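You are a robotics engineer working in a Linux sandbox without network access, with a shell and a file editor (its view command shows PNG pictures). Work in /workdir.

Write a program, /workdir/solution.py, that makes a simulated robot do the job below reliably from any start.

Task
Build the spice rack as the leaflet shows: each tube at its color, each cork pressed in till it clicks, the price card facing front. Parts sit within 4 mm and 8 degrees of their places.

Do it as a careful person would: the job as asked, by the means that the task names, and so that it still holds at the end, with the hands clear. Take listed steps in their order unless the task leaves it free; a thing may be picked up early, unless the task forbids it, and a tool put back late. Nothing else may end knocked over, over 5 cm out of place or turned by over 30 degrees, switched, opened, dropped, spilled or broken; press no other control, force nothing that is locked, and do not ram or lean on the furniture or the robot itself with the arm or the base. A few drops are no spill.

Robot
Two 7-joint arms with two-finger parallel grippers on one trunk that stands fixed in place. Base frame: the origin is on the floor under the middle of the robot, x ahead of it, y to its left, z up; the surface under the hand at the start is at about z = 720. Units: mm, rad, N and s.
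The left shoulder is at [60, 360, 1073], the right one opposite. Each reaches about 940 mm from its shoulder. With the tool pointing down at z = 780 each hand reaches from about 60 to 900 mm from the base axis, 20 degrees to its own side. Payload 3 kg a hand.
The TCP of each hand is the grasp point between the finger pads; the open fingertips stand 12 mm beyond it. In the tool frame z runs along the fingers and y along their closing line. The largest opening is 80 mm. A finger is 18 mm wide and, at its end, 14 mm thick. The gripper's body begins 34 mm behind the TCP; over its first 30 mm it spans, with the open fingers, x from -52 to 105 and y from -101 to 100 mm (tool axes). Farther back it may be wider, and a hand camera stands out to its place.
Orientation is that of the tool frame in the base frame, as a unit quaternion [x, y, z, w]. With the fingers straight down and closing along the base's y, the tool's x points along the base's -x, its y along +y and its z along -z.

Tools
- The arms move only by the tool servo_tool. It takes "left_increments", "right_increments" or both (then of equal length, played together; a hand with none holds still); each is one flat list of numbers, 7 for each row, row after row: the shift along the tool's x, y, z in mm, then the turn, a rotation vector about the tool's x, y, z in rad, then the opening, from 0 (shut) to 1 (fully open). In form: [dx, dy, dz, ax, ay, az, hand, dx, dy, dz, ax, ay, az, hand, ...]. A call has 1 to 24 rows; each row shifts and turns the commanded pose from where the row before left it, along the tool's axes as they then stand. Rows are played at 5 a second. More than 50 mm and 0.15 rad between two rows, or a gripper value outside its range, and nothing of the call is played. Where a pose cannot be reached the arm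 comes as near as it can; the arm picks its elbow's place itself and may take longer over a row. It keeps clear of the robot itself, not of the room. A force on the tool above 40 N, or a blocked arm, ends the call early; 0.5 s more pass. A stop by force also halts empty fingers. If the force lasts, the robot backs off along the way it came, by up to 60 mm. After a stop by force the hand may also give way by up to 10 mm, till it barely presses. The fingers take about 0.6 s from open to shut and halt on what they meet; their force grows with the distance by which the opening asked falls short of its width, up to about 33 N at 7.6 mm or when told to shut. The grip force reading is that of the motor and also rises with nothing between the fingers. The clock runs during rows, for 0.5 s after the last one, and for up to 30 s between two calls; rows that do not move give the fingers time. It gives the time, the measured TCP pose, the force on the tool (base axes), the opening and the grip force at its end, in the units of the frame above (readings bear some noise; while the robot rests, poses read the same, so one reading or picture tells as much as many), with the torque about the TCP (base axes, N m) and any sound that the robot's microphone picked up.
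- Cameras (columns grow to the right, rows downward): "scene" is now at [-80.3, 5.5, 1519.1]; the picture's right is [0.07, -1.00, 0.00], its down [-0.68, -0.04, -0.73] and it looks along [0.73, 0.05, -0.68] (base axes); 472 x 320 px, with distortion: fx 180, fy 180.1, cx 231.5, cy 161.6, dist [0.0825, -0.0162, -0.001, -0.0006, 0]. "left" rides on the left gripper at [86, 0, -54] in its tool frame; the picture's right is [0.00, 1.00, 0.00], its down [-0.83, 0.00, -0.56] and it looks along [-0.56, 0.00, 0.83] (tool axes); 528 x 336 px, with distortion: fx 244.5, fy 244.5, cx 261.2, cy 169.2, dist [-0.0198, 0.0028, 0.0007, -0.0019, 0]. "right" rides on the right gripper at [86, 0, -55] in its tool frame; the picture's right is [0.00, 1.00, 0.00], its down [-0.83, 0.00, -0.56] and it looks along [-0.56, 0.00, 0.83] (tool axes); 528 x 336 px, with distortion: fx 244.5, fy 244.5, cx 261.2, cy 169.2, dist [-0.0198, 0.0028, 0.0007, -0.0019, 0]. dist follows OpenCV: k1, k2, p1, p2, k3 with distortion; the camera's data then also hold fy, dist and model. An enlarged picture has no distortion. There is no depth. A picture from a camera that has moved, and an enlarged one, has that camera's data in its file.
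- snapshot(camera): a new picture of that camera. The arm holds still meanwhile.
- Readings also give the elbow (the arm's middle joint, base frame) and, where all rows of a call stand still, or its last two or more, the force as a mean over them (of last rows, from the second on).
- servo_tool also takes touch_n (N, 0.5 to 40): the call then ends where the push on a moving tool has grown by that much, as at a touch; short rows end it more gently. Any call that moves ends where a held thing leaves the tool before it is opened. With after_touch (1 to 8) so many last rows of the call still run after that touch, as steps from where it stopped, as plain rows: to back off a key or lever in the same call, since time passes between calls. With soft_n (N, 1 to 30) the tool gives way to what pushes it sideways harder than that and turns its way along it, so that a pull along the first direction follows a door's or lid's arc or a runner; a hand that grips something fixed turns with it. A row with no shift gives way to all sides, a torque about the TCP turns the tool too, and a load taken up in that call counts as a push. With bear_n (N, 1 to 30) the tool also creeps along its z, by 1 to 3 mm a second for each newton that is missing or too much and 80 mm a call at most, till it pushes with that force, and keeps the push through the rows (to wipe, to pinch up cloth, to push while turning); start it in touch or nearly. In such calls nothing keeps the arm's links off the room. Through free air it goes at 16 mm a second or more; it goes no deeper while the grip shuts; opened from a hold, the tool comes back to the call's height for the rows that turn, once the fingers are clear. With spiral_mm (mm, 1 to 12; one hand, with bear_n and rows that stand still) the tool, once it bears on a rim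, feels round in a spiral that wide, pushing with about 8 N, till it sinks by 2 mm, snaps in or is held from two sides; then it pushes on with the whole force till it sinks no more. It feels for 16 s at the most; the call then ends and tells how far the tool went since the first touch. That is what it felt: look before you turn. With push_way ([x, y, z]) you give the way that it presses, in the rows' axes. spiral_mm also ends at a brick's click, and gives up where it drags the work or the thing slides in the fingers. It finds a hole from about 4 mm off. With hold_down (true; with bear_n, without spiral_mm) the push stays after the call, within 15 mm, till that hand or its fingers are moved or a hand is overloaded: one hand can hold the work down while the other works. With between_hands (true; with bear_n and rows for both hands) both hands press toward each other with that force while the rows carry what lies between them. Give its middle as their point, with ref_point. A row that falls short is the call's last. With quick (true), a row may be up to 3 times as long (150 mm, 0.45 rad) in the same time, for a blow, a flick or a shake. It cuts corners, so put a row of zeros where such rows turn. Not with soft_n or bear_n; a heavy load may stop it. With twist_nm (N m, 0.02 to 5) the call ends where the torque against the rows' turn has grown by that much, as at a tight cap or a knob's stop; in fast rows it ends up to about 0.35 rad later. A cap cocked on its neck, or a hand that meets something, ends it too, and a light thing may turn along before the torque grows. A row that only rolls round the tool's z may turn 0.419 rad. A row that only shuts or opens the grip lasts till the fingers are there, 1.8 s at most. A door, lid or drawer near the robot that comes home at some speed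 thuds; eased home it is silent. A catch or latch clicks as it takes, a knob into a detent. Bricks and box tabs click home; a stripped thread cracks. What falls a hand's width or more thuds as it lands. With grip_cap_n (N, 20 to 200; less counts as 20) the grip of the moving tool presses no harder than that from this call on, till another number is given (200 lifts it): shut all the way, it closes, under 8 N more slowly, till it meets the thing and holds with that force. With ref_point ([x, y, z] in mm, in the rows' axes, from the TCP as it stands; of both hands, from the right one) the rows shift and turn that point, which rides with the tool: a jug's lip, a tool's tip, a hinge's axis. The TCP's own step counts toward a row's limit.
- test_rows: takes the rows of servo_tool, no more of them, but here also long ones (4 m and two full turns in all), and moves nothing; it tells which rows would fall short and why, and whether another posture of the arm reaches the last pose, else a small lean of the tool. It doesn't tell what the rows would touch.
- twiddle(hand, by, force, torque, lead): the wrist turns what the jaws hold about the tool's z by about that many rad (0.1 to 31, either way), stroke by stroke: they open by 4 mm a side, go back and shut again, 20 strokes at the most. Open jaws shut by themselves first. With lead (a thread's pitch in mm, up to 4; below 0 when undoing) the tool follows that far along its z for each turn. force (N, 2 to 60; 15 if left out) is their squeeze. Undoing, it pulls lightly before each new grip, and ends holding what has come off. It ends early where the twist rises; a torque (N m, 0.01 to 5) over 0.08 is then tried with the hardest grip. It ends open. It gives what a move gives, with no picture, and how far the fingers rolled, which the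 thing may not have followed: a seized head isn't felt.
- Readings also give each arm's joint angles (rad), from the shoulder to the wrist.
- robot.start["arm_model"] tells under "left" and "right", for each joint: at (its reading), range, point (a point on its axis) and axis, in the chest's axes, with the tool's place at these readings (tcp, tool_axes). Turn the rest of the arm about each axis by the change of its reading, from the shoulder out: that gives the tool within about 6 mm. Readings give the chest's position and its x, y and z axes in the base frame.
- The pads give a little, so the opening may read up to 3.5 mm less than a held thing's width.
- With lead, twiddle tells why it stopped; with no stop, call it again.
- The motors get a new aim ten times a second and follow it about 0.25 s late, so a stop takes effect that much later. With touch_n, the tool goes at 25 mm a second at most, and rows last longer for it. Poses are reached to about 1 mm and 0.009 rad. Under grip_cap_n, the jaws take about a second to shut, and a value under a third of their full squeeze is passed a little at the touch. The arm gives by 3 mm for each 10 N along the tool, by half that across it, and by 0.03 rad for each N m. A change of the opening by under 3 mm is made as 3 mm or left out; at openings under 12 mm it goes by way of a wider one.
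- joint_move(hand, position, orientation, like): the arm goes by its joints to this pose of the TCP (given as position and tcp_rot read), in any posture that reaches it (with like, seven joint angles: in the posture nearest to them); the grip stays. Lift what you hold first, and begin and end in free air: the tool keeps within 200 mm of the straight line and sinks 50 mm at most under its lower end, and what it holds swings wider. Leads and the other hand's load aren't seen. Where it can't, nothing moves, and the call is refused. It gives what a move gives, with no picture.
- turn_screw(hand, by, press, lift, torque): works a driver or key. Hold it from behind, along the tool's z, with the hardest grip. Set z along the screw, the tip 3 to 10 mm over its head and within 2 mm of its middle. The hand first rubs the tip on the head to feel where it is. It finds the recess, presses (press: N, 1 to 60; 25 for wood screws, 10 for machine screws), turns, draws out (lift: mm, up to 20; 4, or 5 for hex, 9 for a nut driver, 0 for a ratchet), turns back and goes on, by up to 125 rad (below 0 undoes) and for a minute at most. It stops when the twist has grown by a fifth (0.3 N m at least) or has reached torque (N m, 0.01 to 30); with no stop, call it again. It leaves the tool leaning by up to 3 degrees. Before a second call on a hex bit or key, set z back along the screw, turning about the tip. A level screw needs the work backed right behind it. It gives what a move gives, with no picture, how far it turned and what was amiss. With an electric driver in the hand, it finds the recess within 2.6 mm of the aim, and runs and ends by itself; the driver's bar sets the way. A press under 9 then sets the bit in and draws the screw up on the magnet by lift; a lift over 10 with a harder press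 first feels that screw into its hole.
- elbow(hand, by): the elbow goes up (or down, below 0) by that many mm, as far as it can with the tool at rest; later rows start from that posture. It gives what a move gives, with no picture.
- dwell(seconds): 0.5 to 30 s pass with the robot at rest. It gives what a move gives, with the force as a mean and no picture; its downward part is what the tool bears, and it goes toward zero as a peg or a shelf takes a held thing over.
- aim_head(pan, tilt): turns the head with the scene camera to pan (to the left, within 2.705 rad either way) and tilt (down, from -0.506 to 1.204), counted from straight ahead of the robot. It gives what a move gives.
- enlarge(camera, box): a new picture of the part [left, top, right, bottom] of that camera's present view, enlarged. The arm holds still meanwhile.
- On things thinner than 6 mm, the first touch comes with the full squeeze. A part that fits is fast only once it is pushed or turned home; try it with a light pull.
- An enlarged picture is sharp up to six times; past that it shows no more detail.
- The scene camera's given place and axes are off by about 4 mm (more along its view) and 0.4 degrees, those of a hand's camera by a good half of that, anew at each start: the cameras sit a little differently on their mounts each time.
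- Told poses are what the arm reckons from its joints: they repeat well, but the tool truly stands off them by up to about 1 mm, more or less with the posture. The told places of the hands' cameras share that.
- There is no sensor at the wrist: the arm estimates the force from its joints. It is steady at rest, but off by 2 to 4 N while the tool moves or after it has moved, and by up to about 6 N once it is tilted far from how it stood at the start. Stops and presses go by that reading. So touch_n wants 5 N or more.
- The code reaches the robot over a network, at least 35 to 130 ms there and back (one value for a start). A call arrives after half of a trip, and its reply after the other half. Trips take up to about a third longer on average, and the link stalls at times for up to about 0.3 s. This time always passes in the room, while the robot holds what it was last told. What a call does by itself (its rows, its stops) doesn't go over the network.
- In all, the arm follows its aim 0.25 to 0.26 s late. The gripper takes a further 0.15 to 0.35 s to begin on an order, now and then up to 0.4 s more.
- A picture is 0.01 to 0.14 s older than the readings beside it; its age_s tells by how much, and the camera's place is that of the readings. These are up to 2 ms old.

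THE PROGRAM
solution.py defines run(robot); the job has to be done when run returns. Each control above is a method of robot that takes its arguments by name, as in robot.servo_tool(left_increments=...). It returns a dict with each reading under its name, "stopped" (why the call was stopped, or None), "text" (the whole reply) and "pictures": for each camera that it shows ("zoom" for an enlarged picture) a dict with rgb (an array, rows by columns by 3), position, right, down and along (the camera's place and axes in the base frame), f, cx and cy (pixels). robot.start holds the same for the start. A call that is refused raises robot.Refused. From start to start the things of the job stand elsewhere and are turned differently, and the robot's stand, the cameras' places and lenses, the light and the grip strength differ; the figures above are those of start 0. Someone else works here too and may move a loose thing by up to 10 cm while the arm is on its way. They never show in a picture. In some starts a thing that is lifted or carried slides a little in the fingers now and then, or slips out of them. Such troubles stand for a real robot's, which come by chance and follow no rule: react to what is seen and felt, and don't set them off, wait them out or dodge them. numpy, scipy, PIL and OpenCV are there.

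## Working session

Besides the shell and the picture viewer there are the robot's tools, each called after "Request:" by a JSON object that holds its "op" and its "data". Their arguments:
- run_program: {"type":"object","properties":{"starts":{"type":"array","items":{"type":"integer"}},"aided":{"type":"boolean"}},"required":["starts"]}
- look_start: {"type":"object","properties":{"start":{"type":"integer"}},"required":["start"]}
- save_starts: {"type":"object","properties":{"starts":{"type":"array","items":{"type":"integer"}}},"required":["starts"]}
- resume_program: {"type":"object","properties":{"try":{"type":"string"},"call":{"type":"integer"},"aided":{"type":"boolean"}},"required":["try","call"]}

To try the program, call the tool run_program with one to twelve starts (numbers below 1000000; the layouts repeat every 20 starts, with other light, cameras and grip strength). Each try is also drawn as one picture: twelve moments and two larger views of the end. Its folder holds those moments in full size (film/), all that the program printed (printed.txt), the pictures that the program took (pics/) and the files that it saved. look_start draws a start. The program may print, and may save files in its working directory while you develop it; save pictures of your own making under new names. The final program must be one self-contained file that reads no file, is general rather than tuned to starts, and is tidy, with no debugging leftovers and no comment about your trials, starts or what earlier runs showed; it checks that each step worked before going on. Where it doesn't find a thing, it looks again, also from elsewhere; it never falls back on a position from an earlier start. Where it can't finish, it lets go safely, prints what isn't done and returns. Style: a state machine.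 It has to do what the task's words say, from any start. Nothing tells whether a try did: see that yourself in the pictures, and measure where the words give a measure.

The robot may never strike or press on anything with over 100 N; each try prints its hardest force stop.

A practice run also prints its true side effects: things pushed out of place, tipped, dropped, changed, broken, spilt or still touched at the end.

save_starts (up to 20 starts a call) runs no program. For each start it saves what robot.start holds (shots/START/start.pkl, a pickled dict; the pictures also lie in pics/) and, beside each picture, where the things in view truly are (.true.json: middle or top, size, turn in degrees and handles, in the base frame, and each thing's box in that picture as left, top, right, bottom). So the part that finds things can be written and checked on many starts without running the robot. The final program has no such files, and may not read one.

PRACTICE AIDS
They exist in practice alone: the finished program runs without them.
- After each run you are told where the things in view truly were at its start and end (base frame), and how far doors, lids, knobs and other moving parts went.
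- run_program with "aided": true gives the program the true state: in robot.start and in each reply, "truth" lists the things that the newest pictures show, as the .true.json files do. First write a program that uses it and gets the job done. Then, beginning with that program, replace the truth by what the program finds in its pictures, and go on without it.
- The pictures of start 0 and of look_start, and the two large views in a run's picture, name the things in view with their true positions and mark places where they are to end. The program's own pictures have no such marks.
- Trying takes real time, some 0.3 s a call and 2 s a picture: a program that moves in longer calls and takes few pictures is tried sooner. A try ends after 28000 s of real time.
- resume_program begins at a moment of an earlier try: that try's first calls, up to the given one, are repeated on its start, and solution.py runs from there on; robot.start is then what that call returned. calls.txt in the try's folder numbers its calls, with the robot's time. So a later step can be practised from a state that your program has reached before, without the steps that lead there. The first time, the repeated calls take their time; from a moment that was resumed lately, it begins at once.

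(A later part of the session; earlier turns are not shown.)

Request:
{"op": "run_program", "data": {"starts": [130,131,132,133,134]}}

```text
start 130: the program ran to its end; ended at 865 s after 520 calls; force stops 0; side effects: none; picture: runs/061_start130/film.png
truly, at the start (base frame, mm): dark rack end middle [672.0, 305.0, 767.0], turned -90.0 degrees; dark rack end middle [672.0, 375.0, 767.0], turned -90.0 degrees; holed rack rail middle [677.0, 70.0, 745.0], turned -90.0 degrees; yellow turmeric tube middle [857.0, 393.0, 779.0], turned -90.0 degrees; red paprika tube middle [767.0, 341.0, 779.0], turned -90.0 degrees; green matcha tube middle [857.0, 289.0, 779.0], turned -90.0 degrees; cream garlic tube middle [767.0, 445.0, 779.0], turned -90.0 degrees; brown cacao tube middle [767.0, 289.0, 779.0], turned -90.0 degrees; pink rock salt tube middle [857.0, 341.0, 779.0], turned -90.0 degrees; black nigella tube middle [767.0, 393.0, 779.0], turned -90.0 degrees; purple beet tube middle [857.0, 445.0, 779.0], turned -90.0 degrees; spice price card middle [667.0, -175.0, 754.0], turned -90.0 degrees; cork stopper middle [747.0, -155.0, 744.0], turned 90.0 degrees; cork stopper middle [747.0, -207.0, 744.0], turned 90.0 degrees; cork stopper middle [747.0, -259.0, 744.0], turned 90.0 degrees; cork stopper middle [747.0, -311.0, 744.0], turned 90.0 degrees
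truly, at the end (base frame, mm): dark rack end middle [825.0, -82.0, 772.0], turned -90.0 degrees; dark rack end middle [824.0, 223.0, 772.0], turned -90.0 degrees; holed rack rail middle [825.0, 70.0, 801.0], turned -90.0 degrees; yellow turmeric tube middle [823.0, 190.0, 785.0], turned -145.0 degrees; red paprika tube middle [823.0, 156.0, 785.0], turned -143.0 degrees; green matcha tube middle [824.0, 122.0, 785.0], turned -139.0 degrees; cream garlic tube middle [825.0, 87.0, 785.0], turned -151.0 degrees; brown cacao tube middle [825.0, 53.0, 785.0], turned -140.0 degrees; pink rock salt tube middle [824.0, 20.0, 785.0], turned -145.0 degrees; black nigella tube middle [825.0, -16.0, 785.0], turned -149.0 degrees; purple beet tube middle [824.0, -49.0, 785.0], turned -153.0 degrees; spice price card middle [784.0, 71.0, 760.0], turned -90.0 degrees; cork stopper middle [823.0, 190.0, 837.0], turned 65.0 degrees; cork stopper middle [825.0, 87.0, 837.0], turned 129.0 degrees; cork stopper middle [825.0, 53.0, 837.0], turned 135.0 degrees; cork stopper middle [825.0, -16.0, 837.0], turned 138.0 degrees
the rack is built

start 131: the program ran to its end; ended at 831 s after 348 calls; force stops 0; side effects: none; picture: runs/061_start131/film.png
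truly, at the start (base frame, mm): dark rack end middle [672.0, 305.0, 767.0], turned -90.0 degrees; dark rack end middle [672.0, 375.0, 767.0], turned -90.0 degrees; holed rack rail middle [677.0, 70.0, 745.0], turned -90.0 degrees; yellow turmeric tube middle [857.0, 393.0, 779.0], turned -90.0 degrees; red paprika tube middle [767.0, 341.0, 779.0], turned -90.0 degrees; green matcha tube middle [857.0, 289.0, 779.0], turned -90.0 degrees; cream garlic tube middle [767.0, 445.0, 779.0], turned -90.0 degrees; brown cacao tube middle [767.0, 289.0, 779.0], turned -90.0 degrees; pink rock salt tube middle [857.0, 341.0, 779.0], turned -90.0 degrees; black nigella tube middle [767.0, 393.0, 779.0], turned -90.0 degrees; purple beet tube middle [857.0, 445.0, 779.0], turned -90.0 degrees; spice price card middle [667.0, -175.0, 754.0], turned -90.0 degrees; cork stopper middle [747.0, -155.0, 744.0], turned 90.0 degrees; cork stopper middle [747.0, -207.0, 744.0], turned 90.0 degrees; cork stopper middle [747.0, -259.0, 744.0], turned 90.0 degrees; cork stopper middle [747.0, -311.0, 744.0], turned 90.0 degrees
truly, at the end (base frame, mm): dark rack end middle [824.0, -82.0, 772.0], turned -90.0 degrees; dark rack end middle [656.0, 420.0, 743.0], turned 90.0 degrees; holed rack rail middle [677.0, 70.0, 745.0], turned -90.0 degrees; yellow turmeric tube middle [857.0, 393.0, 779.0], turned -90.0 degrees; red paprika tube middle [767.0, 341.0, 779.0], turned -90.0 degrees; green matcha tube middle [857.0, 289.0, 779.0], turned -90.0 degrees; cream garlic tube middle [767.0, 445.0, 779.0], turned -90.0 degrees; brown cacao tube middle [767.0, 289.0, 779.0], turned -90.0 degrees; pink rock salt tube middle [857.0, 341.0, 779.0], turned -90.0 degrees; black nigella tube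 middle [767.0, 393.0, 779.0], turned -90.0 degrees; purple beet tube middle [857.0, 445.0, 779.0], turned -90.0 degrees; spice price card middle [667.0, -175.0, 754.0], turned -90.0 degrees; cork stopper middle [747.0, -155.0, 744.0], turned 90.0 degrees; cork stopper middle [747.0, -207.0, 744.0], turned 90.0 degrees; cork stopper middle [747.0, -259.0, 744.0], turned 90.0 degrees; cork stopper middle [747.0, -311.0, 744.0], turned 90.0 degrees
carry: stopped in row 4 (left hand): the held thing left the tool; the commanded pose is now the measured one
choose: no end is in sight and within reach
choose: no end is in sight and within reach
choose: no end is in sight and within reach
choose: no end is in sight and within reach
choose: no end is in sight and within reach
choose: no end is in sight and within reach
choose: no end is in sight and within reach
choose: no end is in sight and within reach
choose: no end is in sight and within reach
choose: no end is in sight and within reach
choose: no end is in sight and within reach
not done: end, rail, yellow, red, green, cream, brown, pink, black, purple, cork, cork, cork, cork, cork, cork, cork, cork, card

start 132: the program ran to its end; ended at 874 s after 528 calls; force stops 0; side effects: none; picture: runs/061_start132/film.png
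truly, at the start (base frame, mm): dark rack end middle [672.0, 305.0, 767.0], turned -90.0 degrees; dark rack end middle [672.0, 375.0, 767.0], turned -90.0 degrees; holed rack rail middle [677.0, 70.0, 745.0], turned -90.0 degrees; yellow turmeric tube middle [857.0, 393.0, 779.0], turned -90.0 degrees; red paprika tube middle [767.0, 341.0, 779.0], turned -90.0 degrees; green matcha tube middle [857.0, 289.0, 779.0], turned -90.0 degrees; cream garlic tube middle [767.0, 445.0, 779.0], turned -90.0 degrees; brown cacao tube middle [767.0, 289.0, 779.0], turned -90.0 degrees; pink rock salt tube middle [857.0, 341.0, 779.0], turned -90.0 degrees; black nigella tube middle [767.0, 393.0, 779.0], turned -90.0 degrees; purple beet tube middle [857.0, 445.0, 779.0], turned -90.0 degrees; spice price card middle [667.0, -175.0, 754.0], turned -90.0 degrees; cork stopper middle [747.0, -155.0, 744.0], turned 90.0 degrees; cork stopper middle [747.0, -207.0, 744.0], turned 90.0 degrees; cork stopper middle [747.0, -259.0, 744.0], turned 90.0 degrees; cork stopper middle [747.0, -311.0, 744.0], turned 90.0 degrees
truly, at the end (base frame, mm): dark rack end middle [825.0, -83.0, 772.0], turned -90.0 degrees; dark rack end middle [825.0, 222.0, 772.0], turned -90.0 degrees; holed rack rail middle [825.0, 70.0, 801.0], turned -90.0 degrees; yellow turmeric tube middle [824.0, 189.0, 785.0], turned -146.0 degrees; red paprika tube middle [824.0, 155.0, 785.0], turned -143.0 degrees; green matcha tube middle [824.0, 121.0, 785.0], turned -138.0 degrees; cream garlic tube middle [825.0, 86.0, 785.0], turned -152.0 degrees; brown cacao tube middle [825.0, 52.0, 785.0], turned -140.0 degrees; pink rock salt tube middle [825.0, 19.0, 785.0], turned -146.0 degrees; black nigella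 tube middle [825.0, -16.0, 785.0], turned -148.0 degrees; purple beet tube middle [824.0, -50.0, 785.0], turned -152.0 degrees; spice price card middle [783.0, 70.0, 760.0], turned -90.0 degrees; cork stopper middle [824.0, 189.0, 837.0], turned 66.0 degrees; cork stopper middle [824.0, 121.0, 837.0], turned 89.0 degrees; cork stopper middle [825.0, 52.0, 837.0], turned 135.0 degrees; cork stopper middle [825.0, -16.0, 837.0], turned 139.0 degrees
the rack is built

start 133: the program ran to its end; ended at 869 s after 527 calls; force stops 0; side effects: none; picture: runs/061_start133/film.png
truly, at the start (base frame, mm): dark rack end middle [672.0, 305.0, 767.0], turned -90.0 degrees; dark rack end middle [672.0, 375.0, 767.0], turned -90.0 degrees; holed rack rail middle [677.0, 70.0, 745.0], turned -90.0 degrees; yellow turmeric tube middle [857.0, 393.0, 779.0], turned -90.0 degrees; red paprika tube middle [767.0, 341.0, 779.0], turned -90.0 degrees; green matcha tube middle [857.0, 289.0, 779.0], turned -90.0 degrees; cream garlic tube middle [767.0, 445.0, 779.0], turned -90.0 degrees; brown cacao tube middle [767.0, 289.0, 779.0], turned -90.0 degrees; pink rock salt tube middle [857.0, 341.0, 779.0], turned -90.0 degrees; black nigella tube middle [767.0, 393.0, 779.0], turned -90.0 degrees; purple beet tube middle [857.0, 445.0, 779.0], turned -90.0 degrees; spice price card middle [667.0, -175.0, 754.0], turned -90.0 degrees; cork stopper middle [747.0, -155.0, 744.0], turned 90.0 degrees; cork stopper middle [747.0, -207.0, 744.0], turned 90.0 degrees; cork stopper middle [747.0, -259.0, 744.0], turned 90.0 degrees; cork stopper middle [747.0, -311.0, 744.0], turned 90.0 degrees
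truly, at the end (base frame, mm): dark rack end middle [825.0, -82.0, 772.0], turned -90.0 degrees; dark rack end middle [825.0, 223.0, 772.0], turned -90.0 degrees; holed rack rail middle [825.0, 71.0, 801.0], turned -90.0 degrees; yellow turmeric tube middle [824.0, 190.0, 785.0], turned -146.0 degrees; red paprika tube middle [824.0, 156.0, 785.0], turned -143.0 degrees; green matcha tube middle [824.0, 122.0, 785.0], turned -134.0 degrees; cream garlic tube middle [825.0, 87.0, 785.0], turned -152.0 degrees; brown cacao tube middle [825.0, 53.0, 785.0], turned -139.0 degrees; pink rock salt tube middle [825.0, 19.0, 785.0], turned -140.0 degrees; black nigella tube middle [824.0, -15.0, 785.0], turned -148.0 degrees; purple beet tube middle [825.0, -48.0, 785.0], turned -151.0 degrees; spice price card middle [783.0, 70.0, 760.0], turned -90.0 degrees; cork stopper middle [824.0, 190.0, 837.0], turned 64.0 degrees; cork stopper middle [824.0, 122.0, 837.0], turned 82.0 degrees; cork stopper middle [825.0, 53.0, 837.0], turned 136.0 degrees; cork stopper middle [825.0, -14.0, 837.0], turned 138.0 degrees
the rack is built

start 134: the program ran to its end; ended at 1557 s after 974 calls; force stops 0; side effects: none; picture: runs/061_start134/film.png
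truly, at the start (base frame, mm): dark rack end middle [672.0, 305.0, 767.0], turned -90.0 degrees; dark rack end middle [672.0, 375.0, 767.0], turned -90.0 degrees; holed rack rail middle [677.0, 70.0, 745.0], turned -90.0 degrees; yellow turmeric tube middle [857.0, 393.0, 779.0], turned -90.0 degrees; red paprika tube middle [767.0, 341.0, 779.0], turned -90.0 degrees; green matcha tube middle [857.0, 289.0, 779.0], turned -90.0 degrees; cream garlic tube middle [767.0, 445.0, 779.0], turned -90.0 degrees; brown cacao tube middle [767.0, 289.0, 779.0], turned -90.0 degrees; pink rock salt tube middle [857.0, 341.0, 779.0], turned -90.0 degrees; black nigella tube middle [767.0, 393.0, 779.0], turned -90.0 degrees; purple beet tube middle [857.0, 445.0, 779.0], turned -90.0 degrees; spice price card middle [667.0, -175.0, 754.0], turned -90.0 degrees; cork stopper middle [747.0, -155.0, 744.0], turned 90.0 degrees; cork stopper middle [747.0, -207.0, 744.0], turned 90.0 degrees; cork stopper middle [747.0, -259.0, 744.0], turned 90.0 degrees; cork stopper middle [747.0, -311.0, 744.0], turned 90.0 degrees
truly, at the end (base frame, mm): dark rack end middle [825.0, -80.0, 772.0], turned -90.0 degrees; dark rack end middle [820.0, 224.0, 772.0], turned -90.0 degrees; holed rack rail middle [825.0, 72.0, 803.0], turned -90.0 degrees; yellow turmeric tube middle [825.0, 192.0, 785.0], turned -150.0 degrees; red paprika tube middle [825.0, 158.0, 785.0], turned -166.0 degrees; green matcha tube middle [825.0, 124.0, 785.0], turned -139.0 degrees; cream garlic tube middle [826.0, 89.0, 785.0], turned -152.0 degrees; brown cacao tube middle [826.0, 56.0, 785.0], turned -140.0 degrees; pink rock salt tube middle [825.0, 21.0, 785.0], turned -142.0 degrees; black nigella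 tube middle [825.0, -14.0, 785.0], turned -149.0 degrees; purple beet tube middle [825.0, -48.0, 785.0], turned -150.0 degrees; spice price card middle [784.0, 73.0, 760.0], turned -91.0 degrees; cork stopper middle [825.0, 192.0, 837.0], turned 68.0 degrees; cork stopper middle [825.0, 124.0, 837.0], turned 83.0 degrees; cork stopper middle [826.0, 56.0, 837.0], turned 151.0 degrees; cork stopper middle [825.0, -48.0, 837.0], turned 128.0 degrees
carry: stopped in row 4 (left hand): the held thing left the tool; the commanded pose is now the measured one
carry: stopped in row 5 (left hand): the held thing left the tool; the commanded pose is now the measured one
carry: stopped in row 3 (right hand): the held thing left the tool; the commanded pose is now the measured one
the rack is built
```

```bash
cd /workdir && ls runs | tail -8 && cat runs/061_start131/printed.txt | tail -20 && cat runs/061_start134/printed.txt | tail && head -c 6000 runs/061_start131/calls.txt
```

```text
057_start128
059_start118
060_start118
061_start130
061_start131
061_start132
061_start133
061_start134
carry: stopped in row 4 (left hand): the held thing left the tool; the commanded pose is now the measured one
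choose: no end is in sight and within reach
choose: no end is in sight and within reach
choose: no end is in sight and within reach
choose: no end is in sight and within reach
choose: no end is in sight and within reach
choose: no end is in sight and within reach
choose: no end is in sight and within reach
choose: no end is in sight and within reach
choose: no end is in sight and within reach
choose: no end is in sight and within reach
choose: no end is in sight and within reach
not done: end, rail, yellow, red, green, cream, brown, pink, black, purple, cork, cork, cork, cork, cork, cork, cork, cork, card
carry: stopped in row 4 (left hand): the held thing left the tool; the commanded pose is now the measured one
carry: stopped in row 5 (left hand): the held thing left the tool; the commanded pose is now the measured one
carry: stopped in row 3 (right hand): the held thing left the tool; the commanded pose is now the measured one
the rack is built
1 1.2 s servo_tool
2 2.5 s servo_tool
3 3.7 s servo_tool
4 7.1 s servo_tool
5 7.1 s enlarge
6 7.2 s enlarge
7 9.0 s enlarge
8 9.1 s enlarge
9 12.5 s servo_tool
10 15.8 s servo_tool
11 15.9 s enlarge
12 16.0 s enlarge
13 21.2 s servo_tool
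14 21.2 s enlarge
15 22.8 s servo_tool
16 22.9 s enlarge
17 25.7 s servo_tool
18 25.7 s enlarge
19 27.7 s servo_tool
20 27.8 s enlarge
21 33.2 s servo_tool
22 38.9 s servo_tool
23 39.0 s enlarge
24 40.6 s servo_tool
25 40.6 s enlarge
26 43.4 s servo_tool
27 43.5 s enlarge
28 45.4 s servo_tool
29 45.5 s enlarge
30 50.9 s servo_tool
31 62.3 s enlarge
32 75.1 s servo_tool
33 76.7 s servo_tool
34 76.7 s enlarge
35 78.3 s servo_tool
36 81.0 s servo_tool
37 82.5 s servo_tool
38 84.1 s servo_tool
39 85.2 s servo_tool
40 88.2 s servo_tool
41 88.3 s enlarge
42 88.6 s enlarge
43 88.7 s enlarge
44 91.3 s servo_tool
45 92.1 s servo_tool
46 94.4 s servo_tool
47 95.7 s servo_tool
48 97.5 s servo_tool
49 97.6 s enlarge
50 97.6 s enlarge
51 99.4 s servo_tool
52 102.6 s servo_tool
53 104.0 s servo_tool
54 104.1 s enlarge
55 105.6 s servo_tool
56 108.4 s servo_tool
57 109.8 s servo_tool
58 111.3 s servo_tool
59 112.4 s servo_tool
60 113.8 s servo_tool
61 115.5 s servo_tool
62 120.7 s servo_tool
63 125.9 s servo_tool
64 126.0 s enlarge
65 127.5 s servo_tool
66 127.6 s enlarge
67 130.4 s servo_tool
68 130.5 s enlarge
69 132.4 s servo_tool
70 132.6 s enlarge
71 137.9 s servo_tool
72 143.1 s servo_tool
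73 143.2 s enlarge
74 144.8 s servo_tool
75 144.8 s enlarge
76 147.6 s servo_tool
77 147.7 s enlarge
78 149.7 s servo_tool
79 149.7 s enlarge
80 155.1 s servo_tool
81 168.2 s servo_tool
82 168.3 s enlarge
83 169.9 s servo_tool
84 169.9 s enlarge
85 175.3 s servo_tool
86 180.1 s servo_tool
87 180.2 s enlarge
88 185.7 s servo_tool
89 190.7 s servo_tool
90 190.7 s enlarge
91 196.1 s servo_tool
92 197.1 s servo_tool
93 202.5 s servo_tool
94 202.5 s enlarge
95 204.1 s servo_tool
96 204.2 s enlarge
97 207.0 s servo_tool
98 207.1 s enlarge
99 209.1 s servo_tool
100 209.1 s enlarge
101 214.5 s servo_tool
102 215.5 s servo_tool
103 229.4 s servo_tool
104 229.4 s enlarge
105 231.0 s servo_tool
106 231.1 s enlarge
107 233.9 s servo_tool
108 233.9 s enlarge
109 235.9 s servo_tool
110 236.0 s enlarge
111 241.2 s servo_tool
112 246.2 s servo_tool
113 246.2 s enlarge
114 247.8 s servo_tool
115 247.9 s enlarge
116 250.7 s servo_tool
117 250.7 s enlarge
118 252.7 s servo_tool
119 252.8 s enlarge
120 258.0 s servo_tool
121 271.8 s servo_tool
122 271.8 s enlarge
123 273.4 s servo_tool
124 273.5 s enlarge
125 276.3 s servo_tool
126 276.3 s enlarge
127 278.4 s servo_tool
128 278.4 s enlarge
129 283.8 s servo_tool
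130 289.0 s servo_tool
131 289.0 s enlarge
132 290.6 s servo_tool
133 290.7 s enlarge
134 293.5 s servo_tool
135 293.6 s enlarge
136 295.6 s servo_tool
137 295.7 s enlarge
138 301.1 s servo_tool
139 313.3 s servo_tool
140 314.7 s servo_tool
141 314.7 s enlarge
142 314.8 s enlarge
143 316.8 s servo_tool
144 321.6 s servo_tool
145 326.8 s servo_tool
146 326.8 s enlarge
147 328.4 s servo_tool
148 328.5 s enlarge
149 331.3 s servo_tool
150 331.3 s enlarge
151 333.3 s servo_tool
152 333.4 s enlarge
153 338.8 s servo_tool
154 344.0 s servo_tool
155 344.0 s enlarge
156 345.6 s servo_tool
157 345.7 s enlarge
158 348.5 s servo_tool
159 348.6 s enlarge
160 350.5 s servo_tool
161 350.6 s enlarge
162 356.0 s servo_tool
163 371.4 s servo_tool
164 371.5 s enlarge
165 373.1 s servo_tool
166 373.2 s enlarge
167 378.6 s servo_tool
168 383.3 s servo_tool
169 383.4 s enlarge
170 388.8 s servo_tool
171 393.8 s servo_tool
172 393.9 s enlarge
173 399.2 s servo_tool
174 400.2 s servo_tool
175 405.6 s servo_tool
176 405.6 s enlarge
177 407.2 s servo_tool
178 407.3 s enlarge
179 410.1 s servo_tool
180 410.2 s enlarge
181 412.1 s servo_tool
182 412.2 s enlarge
183 417.6 s servo_tool
184 418.6 s servo_tool
185 430.4 s servo_tool
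186 430.4 s enlarge
187 432.0 s servo_tool
188 432.1 s enlarge
189 434.9 s servo_tool
190 434.9 s enlarge
191 436.9 s servo_tool
192 437.0 s enlarge
193 442.2 s servo_tool
194 447.1 s servo_tool
195 447.2 s enlarge
196 448.8 s servo_tool
197 448.9 s enlarge
198 451.6 s servo_tool
199 451.7 s enlarge
200 453.7 s servo_tool
201 453.8 s enlarge
202 459.0 s servo_tool
203 475.3 s servo_tool
204 475.4 s enlarge
205 477.0 s servo_tool
206 477.0 s enlarge
207 479.8 s servo_tool
208 479.9 s enlarge
209 481.9 s servo_tool
210 481.9 s enlarge
211 487.4 s servo_tool
212 492.5 s servo_tool
213 492.6 s enlarge
214 494.2 s servo_tool
215 494.2 s enlarge
216 497.1 s servo_tool
217 497.1 s enlarge
218 499.1 s servo_tool
219 499.2 s enlarge
220 504.6 s servo_tool
221 518.0 s servo_tool
222 519.4 s servo_tool
223 519.4 s enlarge
224 519.5 s enlarge
225 521.5 s servo_tool
226 526.5 s servo_tool
227 531.7 s servo_tool
228 531.8 s enlarge
229 533.4 s servo_tool
230 533.4 s enlarge
231 536.2 s servo_tool
232 536.2 s enlarge
233 538.2 s servo_tool
234 538.3 s enlarge
235 543.7 s servo_tool
236 548.9 s servo_tool
237 548.9 s enlarge
238 550.5 s servo_tool
239 550.6 s enlarge
240 553.4 s servo_tool
241 553.4 s enlarge
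242 555.4 s servo_tool
243 555.5 s enlarge
244 560.9 s servo_tool
245 576.7 s servo_tool
246 576.8 s enlarge
247 578.5 s servo_tool
248 578.6 s enlarge
249 584.0 s servo_tool
250 588.8 s servo_tool
251 588.8 s enlarge
252 594.2 s servo_tool
253 599.2 s servo_tool
254 599.3 s enlarge
255 604.7 s servo_tool
256 605.8 s servo_tool
257 611.1 s servo_tool
258 611.2 s enlarge
259 612.8 s servo_tool
260 612.9 s enlarge
261 615.7 s servo_tool
262 615.7 s enlarge
263 617.7 s servo_tool
264 617.8 s enlarge
265 623.2 s servo_tool
266 624.1 s servo_tool
267 637.8 s servo_tool
268 637.9 s enlarge
269 639.5 s servo_tool
270 639.6 s enlarge
271 642.4 s servo_tool
272 642.4 s enlarge
273 644.4 s servo_tool
274 644.5 s enlarge
275 649.7 s servo_tool
276 654.7 s servo_tool
277 654.7 s enlarge
278 656.3 s servo_tool
279 656.4 s enlarge
280 659.2 s servo_tool
281 659.2 s enlarge
282 661.2 s servo_tool
283 661.3 s enlarge
```

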